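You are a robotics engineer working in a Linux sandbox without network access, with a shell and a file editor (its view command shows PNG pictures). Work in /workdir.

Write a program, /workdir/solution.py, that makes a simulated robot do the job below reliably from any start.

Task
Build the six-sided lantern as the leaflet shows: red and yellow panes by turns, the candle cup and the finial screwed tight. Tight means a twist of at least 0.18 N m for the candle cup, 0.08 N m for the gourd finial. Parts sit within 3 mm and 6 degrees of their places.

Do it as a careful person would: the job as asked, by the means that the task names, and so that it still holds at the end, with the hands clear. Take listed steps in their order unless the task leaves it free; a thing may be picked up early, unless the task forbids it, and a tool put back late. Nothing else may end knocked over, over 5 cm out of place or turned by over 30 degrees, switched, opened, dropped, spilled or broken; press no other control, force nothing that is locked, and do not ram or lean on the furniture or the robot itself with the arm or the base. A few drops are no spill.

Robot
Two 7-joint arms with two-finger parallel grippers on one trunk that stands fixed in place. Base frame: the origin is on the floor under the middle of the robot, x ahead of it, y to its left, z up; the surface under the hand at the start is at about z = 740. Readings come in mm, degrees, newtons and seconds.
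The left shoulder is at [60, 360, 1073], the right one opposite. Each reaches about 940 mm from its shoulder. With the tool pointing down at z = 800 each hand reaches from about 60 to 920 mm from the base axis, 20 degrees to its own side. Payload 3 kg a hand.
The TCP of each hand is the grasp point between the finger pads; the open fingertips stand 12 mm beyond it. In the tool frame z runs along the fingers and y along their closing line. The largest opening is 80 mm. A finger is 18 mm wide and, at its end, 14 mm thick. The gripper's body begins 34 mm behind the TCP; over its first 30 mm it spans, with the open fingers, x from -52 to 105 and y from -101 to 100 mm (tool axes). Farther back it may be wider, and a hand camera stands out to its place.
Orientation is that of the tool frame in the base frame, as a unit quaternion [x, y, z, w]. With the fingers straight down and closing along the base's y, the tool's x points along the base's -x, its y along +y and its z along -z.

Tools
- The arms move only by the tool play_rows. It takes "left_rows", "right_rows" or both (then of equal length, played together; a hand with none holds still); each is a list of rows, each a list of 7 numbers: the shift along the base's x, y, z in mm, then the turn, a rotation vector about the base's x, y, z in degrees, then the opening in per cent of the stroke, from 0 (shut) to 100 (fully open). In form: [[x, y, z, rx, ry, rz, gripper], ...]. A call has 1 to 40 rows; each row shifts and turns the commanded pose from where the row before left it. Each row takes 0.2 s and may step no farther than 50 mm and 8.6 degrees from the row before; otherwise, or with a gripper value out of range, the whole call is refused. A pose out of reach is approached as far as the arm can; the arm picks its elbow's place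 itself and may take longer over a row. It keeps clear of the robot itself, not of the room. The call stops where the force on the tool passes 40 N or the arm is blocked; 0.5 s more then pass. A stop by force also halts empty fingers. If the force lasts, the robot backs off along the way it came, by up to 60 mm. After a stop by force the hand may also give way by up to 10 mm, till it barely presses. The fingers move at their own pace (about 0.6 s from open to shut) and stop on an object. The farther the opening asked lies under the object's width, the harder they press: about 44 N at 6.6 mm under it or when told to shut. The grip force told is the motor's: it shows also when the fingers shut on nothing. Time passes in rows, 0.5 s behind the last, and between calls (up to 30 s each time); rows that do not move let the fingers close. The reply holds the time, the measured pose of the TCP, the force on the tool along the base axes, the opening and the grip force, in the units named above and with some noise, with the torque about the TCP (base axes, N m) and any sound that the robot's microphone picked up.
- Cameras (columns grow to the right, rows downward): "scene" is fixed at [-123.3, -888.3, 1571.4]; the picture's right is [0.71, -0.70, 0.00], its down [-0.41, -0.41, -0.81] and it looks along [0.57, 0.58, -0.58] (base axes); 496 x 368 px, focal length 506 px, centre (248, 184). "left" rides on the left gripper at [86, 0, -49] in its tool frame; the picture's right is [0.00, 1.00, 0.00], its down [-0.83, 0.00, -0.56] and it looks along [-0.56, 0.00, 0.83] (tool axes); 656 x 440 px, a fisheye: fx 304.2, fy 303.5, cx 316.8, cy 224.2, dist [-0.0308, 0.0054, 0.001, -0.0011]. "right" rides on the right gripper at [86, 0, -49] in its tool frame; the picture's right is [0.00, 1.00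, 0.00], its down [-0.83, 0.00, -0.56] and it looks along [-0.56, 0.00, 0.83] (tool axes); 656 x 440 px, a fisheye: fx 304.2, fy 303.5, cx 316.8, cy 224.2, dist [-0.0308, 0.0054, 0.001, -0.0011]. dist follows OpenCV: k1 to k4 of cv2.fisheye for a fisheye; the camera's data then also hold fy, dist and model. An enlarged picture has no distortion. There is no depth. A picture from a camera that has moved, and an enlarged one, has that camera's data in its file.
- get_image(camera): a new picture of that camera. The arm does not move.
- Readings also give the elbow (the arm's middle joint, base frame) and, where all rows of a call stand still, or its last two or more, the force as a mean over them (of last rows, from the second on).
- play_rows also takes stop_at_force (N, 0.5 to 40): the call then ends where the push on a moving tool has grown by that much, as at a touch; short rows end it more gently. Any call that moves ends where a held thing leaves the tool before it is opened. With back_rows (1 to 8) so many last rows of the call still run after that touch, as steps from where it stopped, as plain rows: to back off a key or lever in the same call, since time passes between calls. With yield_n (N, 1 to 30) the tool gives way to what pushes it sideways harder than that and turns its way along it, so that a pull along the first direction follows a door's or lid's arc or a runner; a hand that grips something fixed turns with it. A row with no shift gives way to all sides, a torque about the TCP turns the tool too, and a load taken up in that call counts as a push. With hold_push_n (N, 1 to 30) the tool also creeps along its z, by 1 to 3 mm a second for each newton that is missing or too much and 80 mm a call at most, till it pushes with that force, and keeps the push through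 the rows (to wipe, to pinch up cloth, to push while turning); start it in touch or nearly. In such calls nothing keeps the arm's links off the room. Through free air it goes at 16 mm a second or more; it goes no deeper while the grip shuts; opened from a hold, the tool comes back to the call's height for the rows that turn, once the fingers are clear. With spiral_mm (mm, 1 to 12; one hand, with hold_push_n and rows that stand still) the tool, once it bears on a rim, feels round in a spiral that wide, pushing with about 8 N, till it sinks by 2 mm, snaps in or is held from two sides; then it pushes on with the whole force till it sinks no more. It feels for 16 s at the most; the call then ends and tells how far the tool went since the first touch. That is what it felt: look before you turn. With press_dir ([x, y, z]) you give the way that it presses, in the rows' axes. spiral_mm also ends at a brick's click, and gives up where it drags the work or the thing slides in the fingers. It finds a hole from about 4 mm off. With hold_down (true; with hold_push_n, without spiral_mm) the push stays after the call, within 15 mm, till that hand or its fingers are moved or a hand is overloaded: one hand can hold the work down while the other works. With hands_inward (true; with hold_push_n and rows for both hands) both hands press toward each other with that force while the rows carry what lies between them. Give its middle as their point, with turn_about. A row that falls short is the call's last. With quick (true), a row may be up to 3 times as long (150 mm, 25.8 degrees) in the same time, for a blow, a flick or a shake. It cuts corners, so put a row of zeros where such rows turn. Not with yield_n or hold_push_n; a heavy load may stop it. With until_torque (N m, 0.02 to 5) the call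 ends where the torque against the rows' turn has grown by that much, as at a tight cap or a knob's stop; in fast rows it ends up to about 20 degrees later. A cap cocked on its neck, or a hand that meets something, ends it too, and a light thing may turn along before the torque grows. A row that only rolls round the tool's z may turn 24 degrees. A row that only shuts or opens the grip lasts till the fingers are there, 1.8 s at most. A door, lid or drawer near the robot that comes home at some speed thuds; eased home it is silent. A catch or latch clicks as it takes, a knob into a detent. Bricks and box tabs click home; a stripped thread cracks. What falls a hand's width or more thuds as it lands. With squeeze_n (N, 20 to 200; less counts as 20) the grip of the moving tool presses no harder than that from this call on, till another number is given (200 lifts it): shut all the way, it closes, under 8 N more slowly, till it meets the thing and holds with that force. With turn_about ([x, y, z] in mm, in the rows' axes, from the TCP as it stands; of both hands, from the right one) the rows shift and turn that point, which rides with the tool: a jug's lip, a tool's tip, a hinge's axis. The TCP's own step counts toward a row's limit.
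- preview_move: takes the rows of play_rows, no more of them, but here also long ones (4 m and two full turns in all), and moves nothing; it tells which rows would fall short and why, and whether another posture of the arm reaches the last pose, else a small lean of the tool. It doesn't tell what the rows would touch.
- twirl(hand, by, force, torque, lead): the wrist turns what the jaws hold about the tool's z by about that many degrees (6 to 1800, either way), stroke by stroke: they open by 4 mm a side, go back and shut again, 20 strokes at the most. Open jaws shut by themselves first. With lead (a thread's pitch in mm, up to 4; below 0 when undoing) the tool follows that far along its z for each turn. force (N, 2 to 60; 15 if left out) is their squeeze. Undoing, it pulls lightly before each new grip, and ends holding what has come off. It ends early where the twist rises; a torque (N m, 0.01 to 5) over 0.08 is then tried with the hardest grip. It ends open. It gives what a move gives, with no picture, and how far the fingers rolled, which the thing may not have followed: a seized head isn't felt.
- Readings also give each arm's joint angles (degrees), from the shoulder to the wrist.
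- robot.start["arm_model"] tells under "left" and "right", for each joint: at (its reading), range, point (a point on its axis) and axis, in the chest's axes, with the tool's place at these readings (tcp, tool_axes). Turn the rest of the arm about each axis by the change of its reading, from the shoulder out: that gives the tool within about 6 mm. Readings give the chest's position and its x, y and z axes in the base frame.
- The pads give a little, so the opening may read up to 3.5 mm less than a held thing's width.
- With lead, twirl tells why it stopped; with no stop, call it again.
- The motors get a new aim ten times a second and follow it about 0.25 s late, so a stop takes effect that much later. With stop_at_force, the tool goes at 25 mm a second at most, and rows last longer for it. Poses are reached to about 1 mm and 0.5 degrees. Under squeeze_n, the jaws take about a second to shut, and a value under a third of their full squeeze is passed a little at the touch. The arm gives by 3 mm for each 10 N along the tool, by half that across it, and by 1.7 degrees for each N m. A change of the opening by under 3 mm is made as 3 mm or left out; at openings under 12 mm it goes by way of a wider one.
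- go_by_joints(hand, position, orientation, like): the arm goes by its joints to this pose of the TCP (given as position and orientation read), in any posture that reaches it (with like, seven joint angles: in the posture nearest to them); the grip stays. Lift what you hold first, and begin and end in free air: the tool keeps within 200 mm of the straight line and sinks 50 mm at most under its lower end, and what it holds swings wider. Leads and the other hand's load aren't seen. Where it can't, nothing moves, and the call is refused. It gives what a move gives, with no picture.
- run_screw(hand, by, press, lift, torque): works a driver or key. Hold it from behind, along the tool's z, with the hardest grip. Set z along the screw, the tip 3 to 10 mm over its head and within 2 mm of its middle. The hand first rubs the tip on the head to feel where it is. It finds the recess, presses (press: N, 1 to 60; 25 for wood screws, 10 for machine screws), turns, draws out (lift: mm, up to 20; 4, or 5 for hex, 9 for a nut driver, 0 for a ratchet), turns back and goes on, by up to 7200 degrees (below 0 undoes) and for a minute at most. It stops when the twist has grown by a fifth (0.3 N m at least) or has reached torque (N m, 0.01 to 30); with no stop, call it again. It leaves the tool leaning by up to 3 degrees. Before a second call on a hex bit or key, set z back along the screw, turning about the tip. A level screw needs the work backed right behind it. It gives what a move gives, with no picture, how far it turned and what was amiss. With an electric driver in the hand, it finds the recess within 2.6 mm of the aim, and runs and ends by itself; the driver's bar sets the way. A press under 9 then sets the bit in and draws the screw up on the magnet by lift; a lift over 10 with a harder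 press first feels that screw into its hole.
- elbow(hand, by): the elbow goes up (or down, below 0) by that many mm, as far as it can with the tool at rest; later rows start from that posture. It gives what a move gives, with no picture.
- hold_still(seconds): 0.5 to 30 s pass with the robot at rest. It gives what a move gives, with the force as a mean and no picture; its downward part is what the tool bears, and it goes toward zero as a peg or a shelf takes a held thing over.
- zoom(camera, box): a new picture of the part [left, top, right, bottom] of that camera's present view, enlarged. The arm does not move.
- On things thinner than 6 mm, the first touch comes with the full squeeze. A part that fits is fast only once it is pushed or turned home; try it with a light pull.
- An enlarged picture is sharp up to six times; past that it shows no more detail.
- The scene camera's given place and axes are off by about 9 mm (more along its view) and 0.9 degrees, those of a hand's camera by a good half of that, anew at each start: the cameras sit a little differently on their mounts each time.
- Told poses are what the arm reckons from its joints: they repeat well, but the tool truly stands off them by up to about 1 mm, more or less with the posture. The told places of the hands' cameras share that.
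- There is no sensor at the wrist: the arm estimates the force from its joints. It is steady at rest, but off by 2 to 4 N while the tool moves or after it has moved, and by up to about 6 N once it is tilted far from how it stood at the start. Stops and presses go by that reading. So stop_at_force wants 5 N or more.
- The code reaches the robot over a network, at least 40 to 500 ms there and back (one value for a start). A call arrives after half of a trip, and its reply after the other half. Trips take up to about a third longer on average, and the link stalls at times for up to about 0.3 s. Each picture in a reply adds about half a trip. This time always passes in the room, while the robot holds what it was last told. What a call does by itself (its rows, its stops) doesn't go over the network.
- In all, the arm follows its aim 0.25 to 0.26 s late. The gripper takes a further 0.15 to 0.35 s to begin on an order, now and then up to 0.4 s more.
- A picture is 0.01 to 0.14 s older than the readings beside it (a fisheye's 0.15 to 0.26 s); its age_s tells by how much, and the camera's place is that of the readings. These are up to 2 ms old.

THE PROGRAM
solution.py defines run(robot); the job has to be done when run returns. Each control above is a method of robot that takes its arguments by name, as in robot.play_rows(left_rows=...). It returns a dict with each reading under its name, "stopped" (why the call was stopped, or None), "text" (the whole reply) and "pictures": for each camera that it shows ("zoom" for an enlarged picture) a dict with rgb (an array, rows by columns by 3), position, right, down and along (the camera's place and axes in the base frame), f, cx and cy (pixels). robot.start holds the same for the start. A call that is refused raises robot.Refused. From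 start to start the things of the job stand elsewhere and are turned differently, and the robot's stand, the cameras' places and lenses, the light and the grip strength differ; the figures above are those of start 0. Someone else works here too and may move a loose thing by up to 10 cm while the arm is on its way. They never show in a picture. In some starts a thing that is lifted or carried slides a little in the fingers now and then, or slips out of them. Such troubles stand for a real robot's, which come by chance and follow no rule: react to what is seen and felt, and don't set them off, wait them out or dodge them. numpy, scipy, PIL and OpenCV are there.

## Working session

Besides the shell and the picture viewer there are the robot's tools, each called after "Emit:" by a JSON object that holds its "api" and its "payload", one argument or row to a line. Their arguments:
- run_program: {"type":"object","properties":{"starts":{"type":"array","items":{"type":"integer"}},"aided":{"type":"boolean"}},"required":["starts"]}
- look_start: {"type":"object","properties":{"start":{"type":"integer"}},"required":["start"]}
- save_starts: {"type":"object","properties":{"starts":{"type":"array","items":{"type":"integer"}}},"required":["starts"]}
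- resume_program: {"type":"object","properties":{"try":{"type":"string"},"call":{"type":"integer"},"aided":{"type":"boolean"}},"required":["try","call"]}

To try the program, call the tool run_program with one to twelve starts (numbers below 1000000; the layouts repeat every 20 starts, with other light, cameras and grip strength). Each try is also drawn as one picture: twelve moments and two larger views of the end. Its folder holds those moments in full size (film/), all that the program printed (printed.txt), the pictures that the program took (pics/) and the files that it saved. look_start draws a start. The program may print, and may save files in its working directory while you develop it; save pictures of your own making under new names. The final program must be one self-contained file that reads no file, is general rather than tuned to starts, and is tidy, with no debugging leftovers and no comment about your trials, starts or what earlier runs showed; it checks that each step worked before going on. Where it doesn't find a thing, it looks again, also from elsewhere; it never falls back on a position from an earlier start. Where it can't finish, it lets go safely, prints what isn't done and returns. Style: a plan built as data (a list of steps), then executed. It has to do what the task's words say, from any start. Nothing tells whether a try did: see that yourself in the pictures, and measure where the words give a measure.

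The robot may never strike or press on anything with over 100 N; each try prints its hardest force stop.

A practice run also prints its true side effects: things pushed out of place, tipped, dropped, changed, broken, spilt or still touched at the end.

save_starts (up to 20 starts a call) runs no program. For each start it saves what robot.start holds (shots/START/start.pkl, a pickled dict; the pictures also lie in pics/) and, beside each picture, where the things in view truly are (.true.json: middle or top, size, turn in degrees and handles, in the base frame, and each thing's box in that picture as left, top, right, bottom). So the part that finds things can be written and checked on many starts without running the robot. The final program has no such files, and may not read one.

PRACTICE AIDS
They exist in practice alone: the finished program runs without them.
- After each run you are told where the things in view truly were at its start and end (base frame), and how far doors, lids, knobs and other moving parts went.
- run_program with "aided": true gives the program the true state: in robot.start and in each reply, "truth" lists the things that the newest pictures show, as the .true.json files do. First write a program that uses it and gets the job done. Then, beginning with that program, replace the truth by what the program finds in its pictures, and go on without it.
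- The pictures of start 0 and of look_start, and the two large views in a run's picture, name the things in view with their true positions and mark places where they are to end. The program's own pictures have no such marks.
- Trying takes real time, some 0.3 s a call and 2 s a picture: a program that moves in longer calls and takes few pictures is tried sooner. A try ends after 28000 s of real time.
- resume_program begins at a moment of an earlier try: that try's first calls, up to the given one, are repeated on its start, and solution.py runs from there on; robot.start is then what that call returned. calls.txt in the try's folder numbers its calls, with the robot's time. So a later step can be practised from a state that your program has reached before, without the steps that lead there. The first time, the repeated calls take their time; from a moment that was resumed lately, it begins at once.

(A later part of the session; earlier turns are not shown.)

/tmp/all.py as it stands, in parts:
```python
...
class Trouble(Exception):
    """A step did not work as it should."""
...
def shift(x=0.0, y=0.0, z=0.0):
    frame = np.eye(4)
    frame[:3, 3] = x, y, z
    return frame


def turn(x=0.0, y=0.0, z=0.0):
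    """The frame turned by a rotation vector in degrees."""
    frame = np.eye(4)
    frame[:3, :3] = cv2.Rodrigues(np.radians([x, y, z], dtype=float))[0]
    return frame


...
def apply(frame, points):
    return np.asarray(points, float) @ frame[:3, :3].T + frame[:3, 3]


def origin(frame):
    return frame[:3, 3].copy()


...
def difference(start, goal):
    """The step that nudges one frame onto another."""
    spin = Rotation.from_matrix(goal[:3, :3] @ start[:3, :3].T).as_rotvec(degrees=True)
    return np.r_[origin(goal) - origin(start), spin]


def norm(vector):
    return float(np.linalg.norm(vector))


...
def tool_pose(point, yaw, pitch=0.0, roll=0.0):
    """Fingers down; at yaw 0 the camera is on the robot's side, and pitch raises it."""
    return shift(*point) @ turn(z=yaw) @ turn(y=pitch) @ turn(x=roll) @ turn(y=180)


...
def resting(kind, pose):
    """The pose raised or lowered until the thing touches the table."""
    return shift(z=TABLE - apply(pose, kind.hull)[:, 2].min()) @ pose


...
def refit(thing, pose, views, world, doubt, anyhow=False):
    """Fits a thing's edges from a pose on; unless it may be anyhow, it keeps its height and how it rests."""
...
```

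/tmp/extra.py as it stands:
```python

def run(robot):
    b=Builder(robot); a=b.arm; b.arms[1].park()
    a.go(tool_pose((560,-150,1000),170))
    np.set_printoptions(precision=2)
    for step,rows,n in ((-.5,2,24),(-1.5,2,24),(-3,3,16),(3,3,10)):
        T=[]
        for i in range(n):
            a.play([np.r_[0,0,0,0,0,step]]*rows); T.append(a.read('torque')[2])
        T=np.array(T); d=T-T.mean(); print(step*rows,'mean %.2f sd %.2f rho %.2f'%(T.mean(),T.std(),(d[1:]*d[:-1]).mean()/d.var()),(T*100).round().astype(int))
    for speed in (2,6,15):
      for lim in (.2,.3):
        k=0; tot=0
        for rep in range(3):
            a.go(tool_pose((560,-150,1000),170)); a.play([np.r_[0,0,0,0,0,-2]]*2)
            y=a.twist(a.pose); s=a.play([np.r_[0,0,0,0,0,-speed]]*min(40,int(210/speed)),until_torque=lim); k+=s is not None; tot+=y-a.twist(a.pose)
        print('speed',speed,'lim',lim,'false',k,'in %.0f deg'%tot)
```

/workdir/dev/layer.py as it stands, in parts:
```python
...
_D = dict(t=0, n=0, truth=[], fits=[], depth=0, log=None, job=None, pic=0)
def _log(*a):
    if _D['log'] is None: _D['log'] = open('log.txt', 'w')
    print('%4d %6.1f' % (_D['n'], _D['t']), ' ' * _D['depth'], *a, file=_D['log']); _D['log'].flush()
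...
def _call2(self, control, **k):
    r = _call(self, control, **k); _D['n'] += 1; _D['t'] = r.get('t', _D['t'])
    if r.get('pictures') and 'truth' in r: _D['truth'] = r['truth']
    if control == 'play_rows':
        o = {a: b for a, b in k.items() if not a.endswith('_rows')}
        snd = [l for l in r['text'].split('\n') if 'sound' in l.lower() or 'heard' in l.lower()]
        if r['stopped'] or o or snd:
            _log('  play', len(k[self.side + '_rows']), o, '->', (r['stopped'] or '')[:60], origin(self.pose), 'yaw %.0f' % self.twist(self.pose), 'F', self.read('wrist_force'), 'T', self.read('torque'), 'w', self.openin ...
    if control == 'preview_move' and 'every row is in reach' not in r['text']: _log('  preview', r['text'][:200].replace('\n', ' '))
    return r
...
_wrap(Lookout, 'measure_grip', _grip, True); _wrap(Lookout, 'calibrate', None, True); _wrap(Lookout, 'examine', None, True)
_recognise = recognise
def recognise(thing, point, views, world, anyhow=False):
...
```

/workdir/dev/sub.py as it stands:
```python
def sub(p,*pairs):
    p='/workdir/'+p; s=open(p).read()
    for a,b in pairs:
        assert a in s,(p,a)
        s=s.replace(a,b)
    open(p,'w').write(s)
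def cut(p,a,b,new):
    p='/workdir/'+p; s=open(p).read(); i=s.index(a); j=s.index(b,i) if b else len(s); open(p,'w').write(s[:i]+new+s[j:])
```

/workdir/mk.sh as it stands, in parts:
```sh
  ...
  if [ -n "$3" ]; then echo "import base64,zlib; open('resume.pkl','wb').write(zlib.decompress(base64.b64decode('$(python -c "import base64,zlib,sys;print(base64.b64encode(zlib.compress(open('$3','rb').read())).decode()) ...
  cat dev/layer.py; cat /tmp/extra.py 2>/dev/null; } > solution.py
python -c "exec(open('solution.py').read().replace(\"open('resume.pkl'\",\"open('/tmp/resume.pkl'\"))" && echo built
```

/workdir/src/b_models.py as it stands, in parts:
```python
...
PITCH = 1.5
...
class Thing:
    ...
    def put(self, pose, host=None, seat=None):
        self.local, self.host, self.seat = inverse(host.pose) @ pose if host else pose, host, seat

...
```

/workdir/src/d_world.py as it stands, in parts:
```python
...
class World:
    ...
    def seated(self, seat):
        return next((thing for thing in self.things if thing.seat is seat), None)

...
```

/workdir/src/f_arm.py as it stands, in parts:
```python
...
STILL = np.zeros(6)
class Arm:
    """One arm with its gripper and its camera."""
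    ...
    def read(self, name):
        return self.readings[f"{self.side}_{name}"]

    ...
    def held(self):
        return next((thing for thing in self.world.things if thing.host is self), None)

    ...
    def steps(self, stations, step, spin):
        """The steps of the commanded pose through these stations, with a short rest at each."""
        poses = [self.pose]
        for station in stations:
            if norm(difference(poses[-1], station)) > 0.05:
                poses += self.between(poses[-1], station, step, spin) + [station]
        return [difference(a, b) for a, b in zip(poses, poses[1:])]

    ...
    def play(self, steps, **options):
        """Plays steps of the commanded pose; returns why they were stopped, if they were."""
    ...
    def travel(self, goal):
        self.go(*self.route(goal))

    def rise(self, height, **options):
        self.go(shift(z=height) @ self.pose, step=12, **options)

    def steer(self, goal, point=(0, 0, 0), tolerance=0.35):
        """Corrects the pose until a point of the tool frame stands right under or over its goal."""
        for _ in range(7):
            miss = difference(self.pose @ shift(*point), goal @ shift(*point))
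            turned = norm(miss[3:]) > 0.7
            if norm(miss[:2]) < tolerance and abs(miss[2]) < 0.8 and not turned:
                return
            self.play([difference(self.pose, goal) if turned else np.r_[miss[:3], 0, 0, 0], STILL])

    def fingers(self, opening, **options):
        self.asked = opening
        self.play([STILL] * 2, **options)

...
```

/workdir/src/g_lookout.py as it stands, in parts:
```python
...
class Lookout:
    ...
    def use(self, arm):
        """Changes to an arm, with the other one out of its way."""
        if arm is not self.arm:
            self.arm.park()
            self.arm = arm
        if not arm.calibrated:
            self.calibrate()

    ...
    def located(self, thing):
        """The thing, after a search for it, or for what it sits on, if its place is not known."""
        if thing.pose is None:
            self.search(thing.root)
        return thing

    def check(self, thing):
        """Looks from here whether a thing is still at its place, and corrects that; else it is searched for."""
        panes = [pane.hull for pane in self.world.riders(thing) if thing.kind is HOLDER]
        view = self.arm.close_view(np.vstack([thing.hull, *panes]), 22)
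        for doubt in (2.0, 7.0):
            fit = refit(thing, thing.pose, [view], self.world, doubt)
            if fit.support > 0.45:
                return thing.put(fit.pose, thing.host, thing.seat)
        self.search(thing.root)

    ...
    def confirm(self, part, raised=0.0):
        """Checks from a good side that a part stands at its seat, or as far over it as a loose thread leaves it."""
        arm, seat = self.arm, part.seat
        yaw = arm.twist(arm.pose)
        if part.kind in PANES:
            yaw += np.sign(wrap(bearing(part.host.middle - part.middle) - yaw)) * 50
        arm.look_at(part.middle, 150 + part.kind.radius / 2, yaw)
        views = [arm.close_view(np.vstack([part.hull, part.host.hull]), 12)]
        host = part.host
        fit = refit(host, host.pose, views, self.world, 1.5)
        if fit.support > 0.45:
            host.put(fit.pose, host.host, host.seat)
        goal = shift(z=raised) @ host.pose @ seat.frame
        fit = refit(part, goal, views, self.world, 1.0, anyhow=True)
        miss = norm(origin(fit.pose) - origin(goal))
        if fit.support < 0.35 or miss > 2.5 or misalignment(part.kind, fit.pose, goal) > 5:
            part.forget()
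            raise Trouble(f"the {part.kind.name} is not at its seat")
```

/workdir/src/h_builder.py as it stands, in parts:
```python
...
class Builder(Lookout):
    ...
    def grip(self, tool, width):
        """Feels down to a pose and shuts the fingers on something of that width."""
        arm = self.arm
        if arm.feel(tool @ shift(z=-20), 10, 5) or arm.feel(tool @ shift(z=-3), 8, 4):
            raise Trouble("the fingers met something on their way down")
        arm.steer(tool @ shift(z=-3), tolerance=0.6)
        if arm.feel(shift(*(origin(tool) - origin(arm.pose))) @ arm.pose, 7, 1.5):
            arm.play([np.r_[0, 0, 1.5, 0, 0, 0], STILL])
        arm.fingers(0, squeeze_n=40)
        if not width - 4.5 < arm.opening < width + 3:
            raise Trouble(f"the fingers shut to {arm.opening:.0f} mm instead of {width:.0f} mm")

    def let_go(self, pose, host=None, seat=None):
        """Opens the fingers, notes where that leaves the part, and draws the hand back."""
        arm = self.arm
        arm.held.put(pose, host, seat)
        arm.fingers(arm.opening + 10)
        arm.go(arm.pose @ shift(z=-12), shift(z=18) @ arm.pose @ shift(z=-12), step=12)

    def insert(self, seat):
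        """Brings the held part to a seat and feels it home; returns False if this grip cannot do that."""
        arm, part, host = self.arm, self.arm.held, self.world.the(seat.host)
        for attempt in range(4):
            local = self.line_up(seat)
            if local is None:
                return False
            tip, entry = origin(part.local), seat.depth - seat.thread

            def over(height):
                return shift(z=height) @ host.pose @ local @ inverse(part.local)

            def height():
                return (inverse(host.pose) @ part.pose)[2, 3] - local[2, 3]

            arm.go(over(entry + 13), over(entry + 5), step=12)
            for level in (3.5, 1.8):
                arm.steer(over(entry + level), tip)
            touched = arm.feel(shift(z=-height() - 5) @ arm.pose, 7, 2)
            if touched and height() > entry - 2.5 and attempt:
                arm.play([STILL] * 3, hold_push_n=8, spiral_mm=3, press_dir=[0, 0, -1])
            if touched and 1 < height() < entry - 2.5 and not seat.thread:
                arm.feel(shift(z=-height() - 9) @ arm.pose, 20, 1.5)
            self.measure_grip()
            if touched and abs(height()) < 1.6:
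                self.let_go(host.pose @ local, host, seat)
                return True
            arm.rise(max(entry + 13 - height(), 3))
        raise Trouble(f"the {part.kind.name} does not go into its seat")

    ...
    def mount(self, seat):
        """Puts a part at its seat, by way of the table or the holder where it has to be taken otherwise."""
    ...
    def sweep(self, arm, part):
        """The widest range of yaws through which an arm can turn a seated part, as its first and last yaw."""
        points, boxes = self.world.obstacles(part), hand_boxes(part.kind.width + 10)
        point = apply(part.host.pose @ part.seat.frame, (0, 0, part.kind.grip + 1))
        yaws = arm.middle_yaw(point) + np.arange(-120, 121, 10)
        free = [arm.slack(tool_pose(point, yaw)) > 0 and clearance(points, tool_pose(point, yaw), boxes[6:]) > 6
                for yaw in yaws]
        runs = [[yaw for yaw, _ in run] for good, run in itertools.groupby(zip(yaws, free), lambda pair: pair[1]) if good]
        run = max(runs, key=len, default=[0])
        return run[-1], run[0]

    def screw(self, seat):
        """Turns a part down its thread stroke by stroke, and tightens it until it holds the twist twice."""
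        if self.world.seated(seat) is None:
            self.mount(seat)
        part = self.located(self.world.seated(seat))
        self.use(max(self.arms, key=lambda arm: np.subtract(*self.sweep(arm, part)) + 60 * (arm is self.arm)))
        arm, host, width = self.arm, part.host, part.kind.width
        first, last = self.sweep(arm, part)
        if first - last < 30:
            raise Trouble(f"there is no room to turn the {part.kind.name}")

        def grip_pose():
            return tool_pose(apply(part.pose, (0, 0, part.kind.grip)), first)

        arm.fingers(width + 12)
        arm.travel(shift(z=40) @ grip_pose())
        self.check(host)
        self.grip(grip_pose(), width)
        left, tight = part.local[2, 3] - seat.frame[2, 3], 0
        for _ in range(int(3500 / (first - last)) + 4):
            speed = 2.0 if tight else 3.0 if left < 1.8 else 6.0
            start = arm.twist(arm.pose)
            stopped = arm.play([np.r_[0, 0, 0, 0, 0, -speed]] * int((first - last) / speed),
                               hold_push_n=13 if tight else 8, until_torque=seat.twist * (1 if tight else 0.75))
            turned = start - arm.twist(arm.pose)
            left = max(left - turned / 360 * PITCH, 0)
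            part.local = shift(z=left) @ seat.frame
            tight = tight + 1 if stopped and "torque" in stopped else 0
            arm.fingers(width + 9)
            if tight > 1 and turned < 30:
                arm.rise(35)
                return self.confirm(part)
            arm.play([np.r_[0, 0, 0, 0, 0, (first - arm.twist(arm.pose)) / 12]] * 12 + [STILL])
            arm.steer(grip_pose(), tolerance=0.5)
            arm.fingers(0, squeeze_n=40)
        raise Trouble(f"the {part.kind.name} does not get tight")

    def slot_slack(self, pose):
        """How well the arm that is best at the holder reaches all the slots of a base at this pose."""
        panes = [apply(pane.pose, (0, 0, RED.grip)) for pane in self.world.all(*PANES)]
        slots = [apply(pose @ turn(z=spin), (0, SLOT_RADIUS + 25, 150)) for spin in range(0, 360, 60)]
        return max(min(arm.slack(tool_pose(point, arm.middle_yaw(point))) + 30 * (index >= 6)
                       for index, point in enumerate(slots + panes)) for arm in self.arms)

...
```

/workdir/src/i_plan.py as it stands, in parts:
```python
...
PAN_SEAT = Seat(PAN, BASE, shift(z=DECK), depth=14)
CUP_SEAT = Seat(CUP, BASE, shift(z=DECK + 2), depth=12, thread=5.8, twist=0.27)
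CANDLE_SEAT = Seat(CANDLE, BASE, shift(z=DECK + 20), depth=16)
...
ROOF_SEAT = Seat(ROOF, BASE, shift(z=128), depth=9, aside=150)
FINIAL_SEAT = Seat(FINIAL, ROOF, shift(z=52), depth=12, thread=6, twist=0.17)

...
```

```bash
cd /workdir; rm /tmp/extra.py; python - <<'E'
exec(open('/workdir/dev/sub.py').read())
sub('src/f_arm.py',
('''            self.play([difference(self.pose, goal) if turned else np.r_[miss[:3], 0, 0, 0], STILL])
''','''            self.play(self.steps([goal if turned else shift(*miss[:3]) @ self.pose], 10, 4))
'''),
('''    def fingers(self, opening, **options):''','''    def roll(self, angle, speed, **options):
        """Turns the tool about the vertical at no more than that many degrees a row."""
        count = max(int(np.ceil(abs(angle) / speed)), 1)
        return self.play([np.r_[0, 0, 0, 0, 0, angle / count]] * count, **options)

    def mean_torque(self, **options):
        """The torque reading, averaged over small clockwise steps because it scatters anew after each move."""
        readings = []
        for _ in range(10):
            self.roll(-1.6, 0.8, **options)
            readings.append(self.read("torque")[2])
        return float(np.mean(readings[2:]))

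    def ease_off(self):
        """Takes back a downward push, which would drive the hand on once the fingers open."""
        if self.read("wrist_force")[2] > 4:
            self.play([np.r_[0, 0, 0.28 * self.read("wrist_force")[2], 0, 0, 0], STILL])

    def fingers(self, opening, **options):'''))
cut('src/h_builder.py','    def screw(self, seat):','    def slot_slack','''    def screw(self, seat):
        """Turns a part down its thread stroke by stroke, pressing on it so that the lantern stays put.

        It is tight when the mean torque with the fingers shut exceeds that with them open by enough.
        """
        if self.world.seated(seat) is None:
            self.mount(seat)
        part = self.located(self.world.seated(seat))
        self.use(max(self.arms, key=lambda arm: np.subtract(*self.sweep(arm, part)) + 60 * (arm is self.arm)))
        arm, width = self.arm, part.kind.width
        first, last = self.sweep(arm, part)
        if first - last < 40:
            raise Trouble(f"there is no room to turn the {part.kind.name}")

        def grip_pose():
            return tool_pose(apply(part.pose, (0, 0, part.kind.grip)), first)

        arm.fingers(width + 12)
        arm.travel(shift(z=40) @ grip_pose() @ turn(z=-16))
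        idle = arm.mean_torque()
        self.check(part.host)
        self.grip(grip_pose(), width)
        left = part.local[2, 3] - seat.frame[2, 3]
        while left > -2.5 * PITCH:
            stopped = arm.roll(last - first, 8 if left > 2 else 5, hold_push_n=12, until_torque=0.3)
            twist = arm.mean_torque(hold_push_n=12) - idle if stopped or left < -0.5 * PITCH else 0.0
            left -= max(first - arm.twist(arm.pose), 20) / 360 * PITCH
            part.local = shift(z=max(left, 0)) @ seat.frame
            arm.ease_off()
            arm.fingers(width + 9)
            if twist > seat.twist + 0.06:
                arm.rise(35)
                part.local = seat.frame
                return self.confirm(part)
            if arm.roll(first - arm.twist(arm.pose), 20):
                raise Trouble(f"the hand met something around the {part.kind.name}")
            arm.steer(grip_pose(), tolerance=0.6)
            self.shut(width)
        raise Trouble(f"the {part.kind.name} does not get tight")

''')
sub('src/h_builder.py',
('''        arm.fingers(0, squeeze_n=40)
        if not width - 4.5 < arm.opening < width + 3:
            raise Trouble(f"the fingers shut to {arm.opening:.0f} mm instead of {width:.0f} mm")
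''','''        self.shut(width)

    def shut(self, width):
        self.arm.fingers(0, squeeze_n=40)
        if not width - 4.5 < self.arm.opening < width + 3:
            raise Trouble(f"the fingers shut to {self.arm.opening:.0f} mm instead of {width:.0f} mm")
'''),
('''        arm.held.put(pose, host, seat)
        arm.fingers''','''        arm.held.put(pose, host, seat)
        arm.ease_off()
        arm.fingers'''),
('''            for level in (3.5, 1.8):
                arm.steer(over(entry + level), tip)
''','''            arm.steer(over(entry + 3.5), tip, tolerance=0.7)
            arm.steer(over(entry + 2), tip)
'''),
('abs(height()) < 1.6','abs(height()) < 2.2'),('touched and 1 < height()','touched and 1.5 < height()'),
('np.arange(-120, 121, 10)','np.arange(-110, 121, 10)'),
)
sub('src/g_lookout.py',
('''        for doubt in (2.0, 7.0):
            fit = refit(thing, thing.pose, [view], self.world, doubt)
''','''        level = resting(thing.kind, thing.pose)
        pose = thing.host.pose @ thing.seat.frame if thing.seat else level if norm(level - thing.pose) < 2 else thing.pose
        for doubt in (2.0, 7.0):
            fit = refit(thing, pose, [view], self.world, doubt)
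'''),
('''        fit = refit(host, host.pose, views, self.world, 1.5)
        if fit.support > 0.45:
            host.put(fit.pose, host.host, host.seat)
        goal = shift(z=raised) @ host.pose @ seat.frame
''','''        fit = refit(host, host.pose, views, self.world, 1.5)
        goal = shift(z=raised) @ (fit.pose if fit.support > 0.45 else host.pose) @ seat.frame
'''))
sub('src/i_plan.py',('twist=0.27','twist=0.18'),('twist=0.17','twist=0.08'))
sub('dev/layer.py',('''_recognise = recognise''','''_mt = Arm.mean_torque
def _mt2(self, **k):
    _D['quiet'] = 1; r = _mt(self, **k); _D['quiet'] = 0; _log('mean torque %.2f' % r, origin(self.pose), 'yaw %.0f' % self.twist(self.pose)); return r
Arm.mean_torque = _mt2
_recognise = recognise'''),
("        if r['stopped'] or o or snd:","        if snd or not _D.get('quiet') and (r['stopped'] or o):"),
("(r['stopped'] or '')[:60]","(r['stopped'] or '').replace('stopped in ','').replace('the force on the tool','force').replace(' hand): the','').replace(' hand):','')[:44]"))
E
./mk.sh 13
```

```text
built
```

Emit:
{"api": "run_program", "payload": {
  "starts": [42,43,46,47],
  "aided": true
}}

```text
start 42: the program crashed; ended at 613 s after 373 calls; force stops 0; side effects: none; picture: runs/019_start42/film.png
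truly, at the start (base frame, mm): lantern base middle [481.0, -69.0, 763.0], turned 83.0 degrees; drip pan middle [529.0, -208.0, 746.0], turned -99.0 degrees; battery candle middle [633.0, -407.0, 775.0], turned -76.0 degrees; red lantern pane middle [693.0, 152.0, 806.0], turned -98.0 degrees; yellow lantern pane middle [758.0, 143.0, 806.0], turned -98.0 degrees; red lantern pane middle [683.0, 81.0, 806.0], turned -98.0 degrees; yellow lantern pane middle [748.0, 72.0, 806.0], turned -98.0 degrees; red lantern pane middle [738.0, 0.0, 806.0], turned -98.0 degrees; yellow lantern pane middle [673.0, 10.0, 806.0], turned -98.0 degrees; lantern roof middle [672.0, -244.0, 772.0], turned -3.0 degrees; candle cup middle [517.0, -331.0, 757.0], turned 35.0 degrees; gourd finial middle [538.0, -400.0, 753.0], turned -151.0 degrees; steel infuser middle [603.0, -530.0, 759.0], turned -90.0 degrees; panel holder middle [710.0, 77.0, 750.0], turned -98.0 degrees; leaflet middle [894.0, -100.0, 873.0], turned -88.0 degrees; small clay pot middle [703.0, -569.0, 765.0], turned -78.0 degrees
truly, at the end (base frame, mm): lantern base middle [482.0, -70.0, 763.0], turned 79.0 degrees; drip pan middle [482.0, -70.0, 778.0], turned -99.0 degrees; battery candle middle [482.0, -70.0, 827.0], turned -86.0 degrees; red lantern pane middle [530.0, -76.0, 819.0], turned -102.0 degrees; yellow lantern pane middle [752.0, 144.0, 805.0], turned -97.0 degrees; red lantern pane middle [467.0, -24.0, 817.0], turned -161.0 degrees; yellow lantern pane middle [675.0, 91.0, 785.0], turned -128.0 degrees; red lantern pane middle [451.0, -106.0, 817.0], turned -41.0 degrees; yellow lantern pane middle [435.0, -61.0, 817.0], turned -101.0 degrees; lantern roof middle [672.0, -244.0, 772.0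], turned -3.0 degrees; candle cup middle [482.0, -70.0, 791.0], turned 27.0 degrees; gourd finial middle [538.0, -400.0, 753.0], turned -151.0 degrees; panel holder middle [710.0, 77.0, 750.0], turned -97.0 degrees; leaflet middle [894.0, -100.0, 873.0], turned -88.0 degrees
stand yellow pane 2 in its slot: the right hand did not arrive: out of reach
stand yellow pane 2 in its slot: the right hand did not arrive: out of reach
Traceback (most recent call last):
  File "solution.py", line 1845, in run
    _run(robot); _log('end cpu %.0f' % _time.process_time())
    ~~~~^^^^^^^
  File "solution.py", line 1723, in run
    if not carry_out(builder, *step):
           ~~~~~~~~~^^^^^^^^^^^^^^^^
  File "solution.py", line 1837, in carry_out
    try: return _carry_out(builder, name, action, *arguments)
                ~~~~~~~~~~^^^^^^^^^^^^^^^^^^^^^^^^^^^^^^^^^^^
  File "solution.py", line 1709, in carry_out
    action(builder, *arguments)
    ~~~~~~^^^^^^^^^^^^^^^^^^^^^
  File "solution.py", line 1778, in g
    r = f(self, *a, **k); return r
  File "solution.py", line 1573, in mount
    self.take(part, seat)
    ~~~~~~~~~^^^^^^^^^^^^
  File "solution.py", line 1778, in g
    r = f(self, *a, **k); return r
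  File "solution.py", line 1432, in take
    self.check(part.host or part)
    ~~~~~~~~~~^^^^^^^^^^^^^^^^^^^
  File "solution.py", line 1778, in g
    r = f(self, *a, **k); return r
  File "solution.py", line 1273, in check
    panes = [pane.hull for pane in self.world.riders(thing) if thing.kind is HOLDER]
                                                               ^^^^^^^^^^
AttributeError: 'Arm' object has no attribute 'kind'

start 43: the program ran to its end; ended at 757 s after 406 calls; force stops 0; side effects: none; picture: runs/019_start43/film.png
truly, at the start (base frame, mm): lantern base middle [481.0, 17.0, 763.0], turned 180.0 degrees; drip pan middle [521.0, -210.0, 746.0], turned -68.0 degrees; battery candle middle [582.0, -477.0, 775.0], turned -151.0 degrees; red lantern pane middle [708.0, 94.0, 806.0], turned -91.0 degrees; yellow lantern pane middle [774.0, 93.0, 806.0], turned -91.0 degrees; red lantern pane middle [707.0, 22.0, 806.0], turned -91.0 degrees; yellow lantern pane middle [773.0, 21.0, 806.0], turned -91.0 degrees; red lantern pane middle [772.0, -51.0, 806.0], turned -91.0 degrees; yellow lantern pane middle [706.0, -50.0, 806.0], turned -91.0 degrees; lantern roof middle [694.0, -278.0, 772.0], turned 20.0 degrees; candle cup middle [524.0, -363.0, 757.0], turned -180.0 degrees; gourd finial middle [499.0, -301.0, 753.0], turned 178.0 degrees; steel infuser middle [603.0, -580.0, 759.0], turned -90.0 degrees; small pitcher middle [498.0, -610.0, 771.0], turned -110.0 degrees; leaflet middle [911.0, -192.0, 873.0], turned -88.0 degrees; small clay pot middle [703.0, -619.0, 765.0], turned -78.0 degrees
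truly, at the end (base frame, mm): lantern base middle [483.0, 19.0, 763.0], turned 160.0 degrees; drip pan middle [484.0, 19.0, 778.0], turned -88.0 degrees; battery candle middle [582.0, -477.0, 775.0], turned -151.0 degrees; red lantern pane middle [708.0, 94.0, 806.0], turned -91.0 degrees; yellow lantern pane middle [774.0, 93.0, 806.0], turned -91.0 degrees; red lantern pane middle [707.0, 22.0, 806.0], turned -91.0 degrees; yellow lantern pane middle [773.0, 21.0, 806.0], turned -91.0 degrees; red lantern pane middle [772.0, -51.0, 806.0], turned -91.0 degrees; yellow lantern pane middle [706.0, -50.0, 806.0], turned -91.0 degrees; lantern roof middle [694.0, -278.0, 772.0], turned 20.0 degrees; candle cup middle [483.0, 19.0, 791.0], turned -80.0 degrees; gourd finial middle [496.0, -324.0, 751.0], turned -110.0 degrees; panel holder middle [734.0, 22.0, 750.0], turned -91.0 degrees; leaflet middle [911.0, -192.0, 873.0], turned -88.0 degrees
set the candle cup on the stud: the candle cup slipped out of the fingers
screw the candle cup tight: the candle cup is not at its seat
screw the candle cup tight: the candle cup is nowhere to be seen
screw the candle cup tight: the candle cup is nowhere to be seen
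screw the candle cup tight: the candle cup is nowhere to be seen
screw the candle cup tight: the candle cup is nowhere to be seen
screw the candle cup tight: the right hand did not arrive: out of reach
Not done: screw the candle cup tight; bring the base within reach of the panes; stand the candle in the cup; stand red pane 1 in its slot; stand red pane 2 in its slot; stand red pane 3 in its slot; stand yellow pane 1 in its slot; stand yellow pane 2 in its slot; stand yellow pane 3 in its slot; set the roof on the panes; set the finial on the roof; screw the finial tight

start 46: the program crashed; ended at 526 s after 334 calls; force stops 0; side effects: none; picture: runs/019_start46/film.png
truly, at the start (base frame, mm): lantern base middle [745.0, -142.0, 763.0], turned 179.0 degrees; drip pan middle [665.0, -260.0, 746.0], turned -103.0 degrees; battery candle middle [507.0, -492.0, 775.0], turned 107.0 degrees; red lantern pane middle [555.0, 139.0, 806.0], turned -87.0 degrees; yellow lantern pane middle [621.0, 142.0, 806.0], turned -87.0 degrees; red lantern pane middle [558.0, 67.0, 806.0], turned -87.0 degrees; yellow lantern pane middle [624.0, 70.0, 806.0], turned -87.0 degrees; red lantern pane middle [628.0, -2.0, 806.0], turned -87.0 degrees; yellow lantern pane middle [562.0, -5.0, 806.0], turned -87.0 degrees; lantern roof middle [764.0, -415.0, 772.0], turned 170.0 degrees; candle cup middle [558.0, -415.0, 757.0], turned -90.0 degrees; gourd finial middle [517.0, -346.0, 753.0], turned -81.0 degrees; panel holder middle [586.0, 68.0, 750.0], turned -87.0 degrees; small pitcher middle [548.0, -610.0, 771.0], turned -110.0 degrees; steel infuser middle [653.0, -580.0, 759.0], turned -90.0 degrees; clay pot lid middle [648.0, -665.0, 753.0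], turned -90.0 degrees
truly, at the end (base frame, mm): lantern base middle [749.0, -138.0, 763.0], turned 138.0 degrees; drip pan middle [749.0, -139.0, 778.0], turned -117.0 degrees; battery candle middle [749.0, -138.0, 827.0], turned 141.0 degrees; red lantern pane middle [555.0, 138.0, 806.0], turned -87.0 degrees; yellow lantern pane middle [621.0, 141.0, 806.0], turned -87.0 degrees; red lantern pane middle [559.0, 66.0, 806.0], turned -87.0 degrees; yellow lantern pane middle [623.0, 70.0, 806.0], turned -87.0 degrees; red lantern pane middle [624.0, 3.0, 813.0], turned -90.0 degrees; yellow lantern pane middle [563.0, -6.0, 806.0], turned -87.0 degrees; lantern roof middle [764.0, -415.0, 772.0], turned 170.0 degrees; candle cup middle [749.0, -138.0, 791.0], turned -126.0 degrees; gourd finial middle [517.0, -346.0, 753.0], turned -81.0 degrees; panel holder middle [586.0, 67.0, 750.0], turned -87.0 degrees; leaflet middle [980.0, -194.0, 873.0], turned -86.0 degrees
screw the candle cup tight: the right hand did not arrive: out of reach
screw the candle cup tight: the right hand did not arrive: out of reach
stand red pane 1 in its slot: the right hand did not arrive: out of reach
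stand red pane 1 in its slot: the right hand did not arrive: out of reach
Traceback (most recent call last):
  File "solution.py", line 1845, in run
    _run(robot); _log('end cpu %.0f' % _time.process_time())
    ~~~~^^^^^^^
  File "solution.py", line 1723, in run
    if not carry_out(builder, *step):
           ~~~~~~~~~^^^^^^^^^^^^^^^^
  File "solution.py", line 1837, in carry_out
    try: return _carry_out(builder, name, action, *arguments)
                ~~~~~~~~~~^^^^^^^^^^^^^^^^^^^^^^^^^^^^^^^^^^^
  File "solution.py", line 1709, in carry_out
    action(builder, *arguments)
    ~~~~~~^^^^^^^^^^^^^^^^^^^^^
  File "solution.py", line 1778, in g
    r = f(self, *a, **k); return r
  File "solution.py", line 1573, in mount
    self.take(part, seat)
    ~~~~~~~~~^^^^^^^^^^^^
  File "solution.py", line 1778, in g
    r = f(self, *a, **k); return r
  File "solution.py", line 1432, in take
    self.check(part.host or part)
    ~~~~~~~~~~^^^^^^^^^^^^^^^^^^^
  File "solution.py", line 1778, in g
    r = f(self, *a, **k); return r
  File "solution.py", line 1273, in check
    panes = [pane.hull for pane in self.world.riders(thing) if thing.kind is HOLDER]
                                                               ^^^^^^^^^^
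AttributeError: 'Arm' object has no attribute 'kind'

start 47: the program crashed; ended at 630 s after 373 calls; force stops 0; side effects: none; picture: runs/019_start47/film.png
truly, at the start (base frame, mm): lantern base middle [646.0, -11.0, 763.0], turned -102.0 degrees; drip pan middle [513.0, -64.0, 746.0], turned 5.0 degrees; battery candle middle [426.0, -277.0, 775.0], turned 106.0 degrees; red lantern pane middle [656.0, 280.0, 806.0], turned -89.0 degrees; yellow lantern pane middle [722.0, 282.0, 806.0], turned -89.0 degrees; red lantern pane middle [657.0, 208.0, 806.0], turned -89.0 degrees; yellow lantern pane middle [723.0, 210.0, 806.0], turned -89.0 degrees; red lantern pane middle [725.0, 138.0, 806.0], turned -89.0 degrees; yellow lantern pane middle [659.0, 136.0, 806.0], turned -89.0 degrees; lantern roof middle [702.0, -245.0, 772.0], turned -108.0 degrees; candle cup middle [509.0, -253.0, 757.0], turned 56.0 degrees; gourd finial middle [523.0, -194.0, 753.0], turned 143.0 degrees; panel holder middle [685.0, 209.0, 750.0], turned -89.0 degrees; steel infuser middle [603.0, -430.0, 759.0], turned -90.0 degrees; small pitcher middle [498.0, -460.0, 771.0], turned -110.0 degrees; small clay pot middle [703.0, -469.0, 765.0], turned -78.0 degrees
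truly, at the end (base frame, mm): lantern base middle [653.0, -6.0, 763.0], turned -156.0 degrees; drip pan middle [654.0, -6.0, 778.0], turned -40.0 degrees; battery candle middle [653.0, -6.0, 827.0], turned 95.0 degrees; red lantern pane middle [656.0, 280.0, 806.0], turned -89.0 degrees; yellow lantern pane middle [722.0, 281.0, 806.0], turned -89.0 degrees; red lantern pane middle [657.0, 208.0, 806.0], turned -89.0 degrees; yellow lantern pane middle [717.0, 209.0, 806.0], turned -89.0 degrees; red lantern pane middle [726.0, 150.0, 811.0], turned -87.0 degrees; yellow lantern pane middle [659.0, 136.0, 806.0], turned -89.0 degrees; lantern roof middle [702.0, -245.0, 772.0], turned -108.0 degrees; candle cup middle [653.0, -6.0, 791.0], turned -9.0 degrees; gourd finial middle [523.0, -194.0, 753.0], turned 143.0 degrees; panel holder middle [685.0, 208.0, 750.0], turned -89.0 degrees; leaflet middle [951.0, 22.0, 873.0], turned -88.0 degrees
screw the candle cup tight: the right hand did not arrive: out of reach
screw the candle cup tight: the right hand did not arrive: out of reach
screw the candle cup tight: the right hand did not arrive: out of reach
stand red pane 1 in its slot: the right hand did not arrive: out of reach
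stand red pane 1 in its slot: the right hand did not arrive: out of reach
Traceback (most recent call last):
  File "solution.py", line 1845, in run
    _run(robot); _log('end cpu %.0f' % _time.process_time())
    ~~~~^^^^^^^
  File "solution.py", line 1723, in run
    if not carry_out(builder, *step):
           ~~~~~~~~~^^^^^^^^^^^^^^^^
  File "solution.py", line 1837, in carry_out
    try: return _carry_out(builder, name, action, *arguments)
                ~~~~~~~~~~^^^^^^^^^^^^^^^^^^^^^^^^^^^^^^^^^^^
  File "solution.py", line 1709, in carry_out
    action(builder, *arguments)
    ~~~~~~^^^^^^^^^^^^^^^^^^^^^
  File "solution.py", line 1778, in g
    r = f(self, *a, **k); return r
  File "solution.py", line 1573, in mount
    self.take(part, seat)
    ~~~~~~~~~^^^^^^^^^^^^
  File "solution.py", line 1778, in g
    r = f(self, *a, **k); return r
  File "solution.py", line 1432, in take
    self.check(part.host or part)
    ~~~~~~~~~~^^^^^^^^^^^^^^^^^^^
  File "solution.py", line 1778, in g
    r = f(self, *a, **k); return r
  File "solution.py", line 1273, in check
    panes = [pane.hull for pane in self.world.riders(thing) if thing.kind is HOLDER]
                                                               ^^^^^^^^^^
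AttributeError: 'Arm' object has no attribute 'kind'
```

```bash
cd /workdir; wc -l src/*; cat > dev/lg.sh <<'E'
#!/bin/bash
# lg.sh run from to : compact log between call numbers
awk -v a=$2 -v b=$3 '$1>=a && $1<=b' /workdir/runs/$1*/log.txt | grep -v -e "squeeze_n" -e "'stop_at_force': \(10\|8\)} ->  " -e '>grip' -e '>line_up' -e '>plan_grasp' -e '>measure_grip' | sed "s/ T \[[^]]*\]//; s/'stop_at_force'/saf/; s/'hold_push_n'/push/; s/'until_torque'/ut/; s/  */ /g" | cut -c1-${W:-175}
E
chmod +x dev/lg.sh; dev/lg.sh 019_start47 75 200 | grep -v -e '= in hand' | head -70; grep -n -B12 -A3 '!! take' runs/019_start47/log.txt | cut -c1-200| head -30; grep 'mean torque' runs/019_start4[236]/log.txt | cut -c1-120
```

```text
  203 src/a_geometry.py
  158 src/b_models.py
  239 src/c_vision.py
   98 src/d_world.py
  198 src/e_search.py
  219 src/f_arm.py
  195 src/g_lookout.py
  365 src/h_builder.py
   52 src/i_plan.py
 1727 total
 76 155.4 fits ['0.80', '0.88'] state [ 0.4 0.7 -0.6 0. -0.2 -0.2]
 76 155.4 = drip pan [646.8 -11.3 770.5] tilt 0.0 yaw 17.8 | err [ 0.8 -0.3 -1.5] true [646.0, -11.0, 778.0] tilt 0 yaw 3.0
 76 155.4 #### step 2 set the candle cup on the stud
 76 155.4 >mount candle cup
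 76 155.4 >take candle cup candle cup
 77 155.4 = grasp right tool [ 509.6 -252.9 765. ] z [0.0, 0.0, -1.0] yaw 58 in part [ 0. 0. 26.5] w 29 53 merit 30
 79 161.0 >check candle cup
 80 161.0 fits ['0.86'] state [ 0.5 0.6 -1.7 0. 0. 0. ]
 80 161.0 = candle cup [ 510.1 -252.3 738.3] tilt 0.0 yaw 163.4 | err [ 1.1 0.7 -1.7] true [509.0, -253.0, 757.0] tilt 0 yaw 56.0
 83 167.4 play 3 {saf: 7} -> [ 510.3 -252.1 765.3] yaw 59 F [1.3, -0.6, 1.5] w 52.4
 85 170.8 play 5 {saf: 25} -> [ 510.1 -252.1 787. ] yaw 59 F [0.5, -0.2, -1.1] w 29.6
 86 170.8 fits ['0.83'] state [-0.1 -0.1 1. -0.3 -0.4 -0. ]
 86 170.8 >insert candle cup
 87 174.6 >check base
 88 174.6 fits ['0.76'] state [-0.2 0. -1.4 0. 0. -0. ]
 88 174.6 = base [646.6 -11.3 738.6] tilt 0.0 yaw -42.3 | err [ 0.6 -0.3 -1.4] true [646.0, -11.0, 763.0] tilt 0 yaw -102.0
 89 174.6 fits ['0.79'] state [ 0. -0. -0. 0. -0. -0.]
 93 181.3 play 8 {saf: 7} -> row 8 (right force changed by as much as was [646.7 -11.2 804.6] yaw 63 F [0.1, -0.9, 0.1] w 29.6
 94 181.3 fits ['0.77'] state [-0.1 -0. 0.3 0.2 -0.4 -0. ]
 96 184.8 >confirm candle cup 
 98 186.7 fits ['0.82', '0.90'] state [ 0.3 0.2 -1.3 0.2 -0.1 0.5]
 98 186.7 = candle cup [646.6 -11.3 778.4] tilt 0.0 yaw 167.7 | err [ 0.6 0.7 -0.6] true [646.0, -12.0, 796.0] tilt 0 yaw 60.0
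 98 186.7 #### step 3 screw the candle cup tight
 98 186.7 >screw candle cup
 110 204.7 mean torque -0.07 [646.4 -11.2 844.4] yaw 196
 110 204.7 >check base
 111 204.7 fits ['0.76'] state [-0.5 -0.6 -1.6 0. 0. -0.1]
 111 204.7 = base [646.1 -11.9 738.4] tilt 0.0 yaw -42.4 | err [ 0.1 0.1 -1.6] true [646.0, -12.0, 763.0] tilt 0 yaw -102.0
 114 210.0 play 4 {saf: 7} -> [646.1 -12.3 805.3] yaw 196 F [0.1, -0.3, 1.4] w 39.4
 116 218.0 play 29 {push: 12, ut: 0.3} -> [647.2 -12.2 804.4] yaw -34 F [-3.1, -1.8, 12.6] w 28.6
 122 232.9 play 29 {push: 12, ut: 0.3} -> [647.7 -12.1 802.7] yaw -34 F [1.1, -2.6, 11.1] w 29.6
 128 248.0 play 29 {push: 12, ut: 0.3} -> [646.9 -11.9 801.7] yaw -34 F [-1.2, -2.2, 13.0] w 29.6
 134 263.7 play 29 {push: 12, ut: 0.3} -> [647.4 -11.9 800.9] yaw -34 F [-2.7, -2.3, 11.7] w 28.6
 140 280.8 play 40 {push: 12, ut: 0.3} -> [647.7 -11. 800.6] yaw -5 F [-2.0, -4.0, 11.7] w 29.6
 141 283.5 play 6 {push: 12, ut: 0.3} -> [647.7 -11.2 800.5] yaw -34 F [-0.3, -3.6, 10.0] w 29.6
 147 302.6 play 40 {push: 12, ut: 0.3} -> [648.3 -11.8 800.3] yaw -4 F [-0.6, -2.2, 11.1] w 29.6
 148 305.3 play 6 {push: 12, ut: 0.3} -> [648.1 -12.2 800.2] yaw -34 F [0.6, -0.8, 12.2] w 29.6
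 155 318.9 play 40 {push: 12, ut: 0.3} -> row 13 (right torque grew by the amount aske [646.5 -11.1 799.2] yaw 135 F [0.4, -0.4, 0.3] w 28.6
 165 329.9 mean torque 0.27 [648.5 -9.7 798.9] yaw 120
 168 334.9 !! screw the right hand did not arrive: out of reach
 168 334.9 >recover 
 170 338.3 play 6 {saf: 20} -> [646.5 -10.8 855.3] yaw 119 F [0.0, 0.2, -1.3] w 48.6
 170 338.3 >screw candle cup
 182 354.4 mean torque -0.14 [647. -12.2 838.6] yaw 196
 182 354.4 >check base
 183 354.4 fits ['0.78'] state [ 1.3 1.1 -1.4 0. 0. -4.6]
 183 354.4 = base [647.5 -10.7 738.6] tilt 0.0 yaw -47.0 | err [ 0.5 0.3 -1.4] true [647.0, -11.0, 763.0] tilt 0 yaw -107.0
 187 360.8 play 4 {saf: 7} -> [647.2 -10.7 798.9] yaw 196 F [0.3, -0.2, 0.0] w 40.5
 189 363.5 play 40 {push: 12, ut: 0.3} -> row 3 (right torque grew by the amount asked [648.8 -10.7 798.7] yaw 190 F [0.6, -1.2, 0.3] w 29.6
 199 374.4 mean torque 0.32 [650.1 -8.9 797.9] yaw 174
runs/019_start42/log.txt:  86  140.1   mean torque 0.05 [480.6 -68.8 845. ] yaw 200
runs/019_start42/log.txt: 144  270.9   mean torque 0.41 [482.6 -66.7 798.4] yaw 116
runs/019_start43/log.txt: 114  186.2   mean torque 0.02 [481.5  18.6 846.5] yaw 207
runs/019_start43/log.txt: 170  307.7   mean torque 0.18 [482.   18.9 799.4] yaw 128
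runs/019_start43/log.txt: 190  329.4   mean torque 0.23 [482.9  19.1 798.9] yaw 180
runs/019_start43/log.txt: 208  349.1   mean torque 0.38 [482.6  19.2 797.6] yaw 187
runs/019_start46/log.txt:  93  145.4   mean torque 0.02 [ 745.3 -142.1  845.3] yaw 183
runs/019_start46/log.txt: 154  280.6   mean torque 0.29 [ 746.9 -140.8  798.7] yaw 103
runs/019_start46/log.txt: 171  302.8   mean torque -0.02 [ 745.2 -143.1  839.8] yaw 183
runs/019_start46/log.txt: 187  319.9   mean torque 0.29 [ 748.9 -140.4  798.7] yaw 160
runs/019_start46/log.txt: 204  341.0   mean torque -0.02 [ 745.1 -141.9  839.2] yaw 183
runs/019_start46/log.txt: 222  360.5   mean torque 0.36 [ 751.7 -139.3  799.1] yaw 158
```

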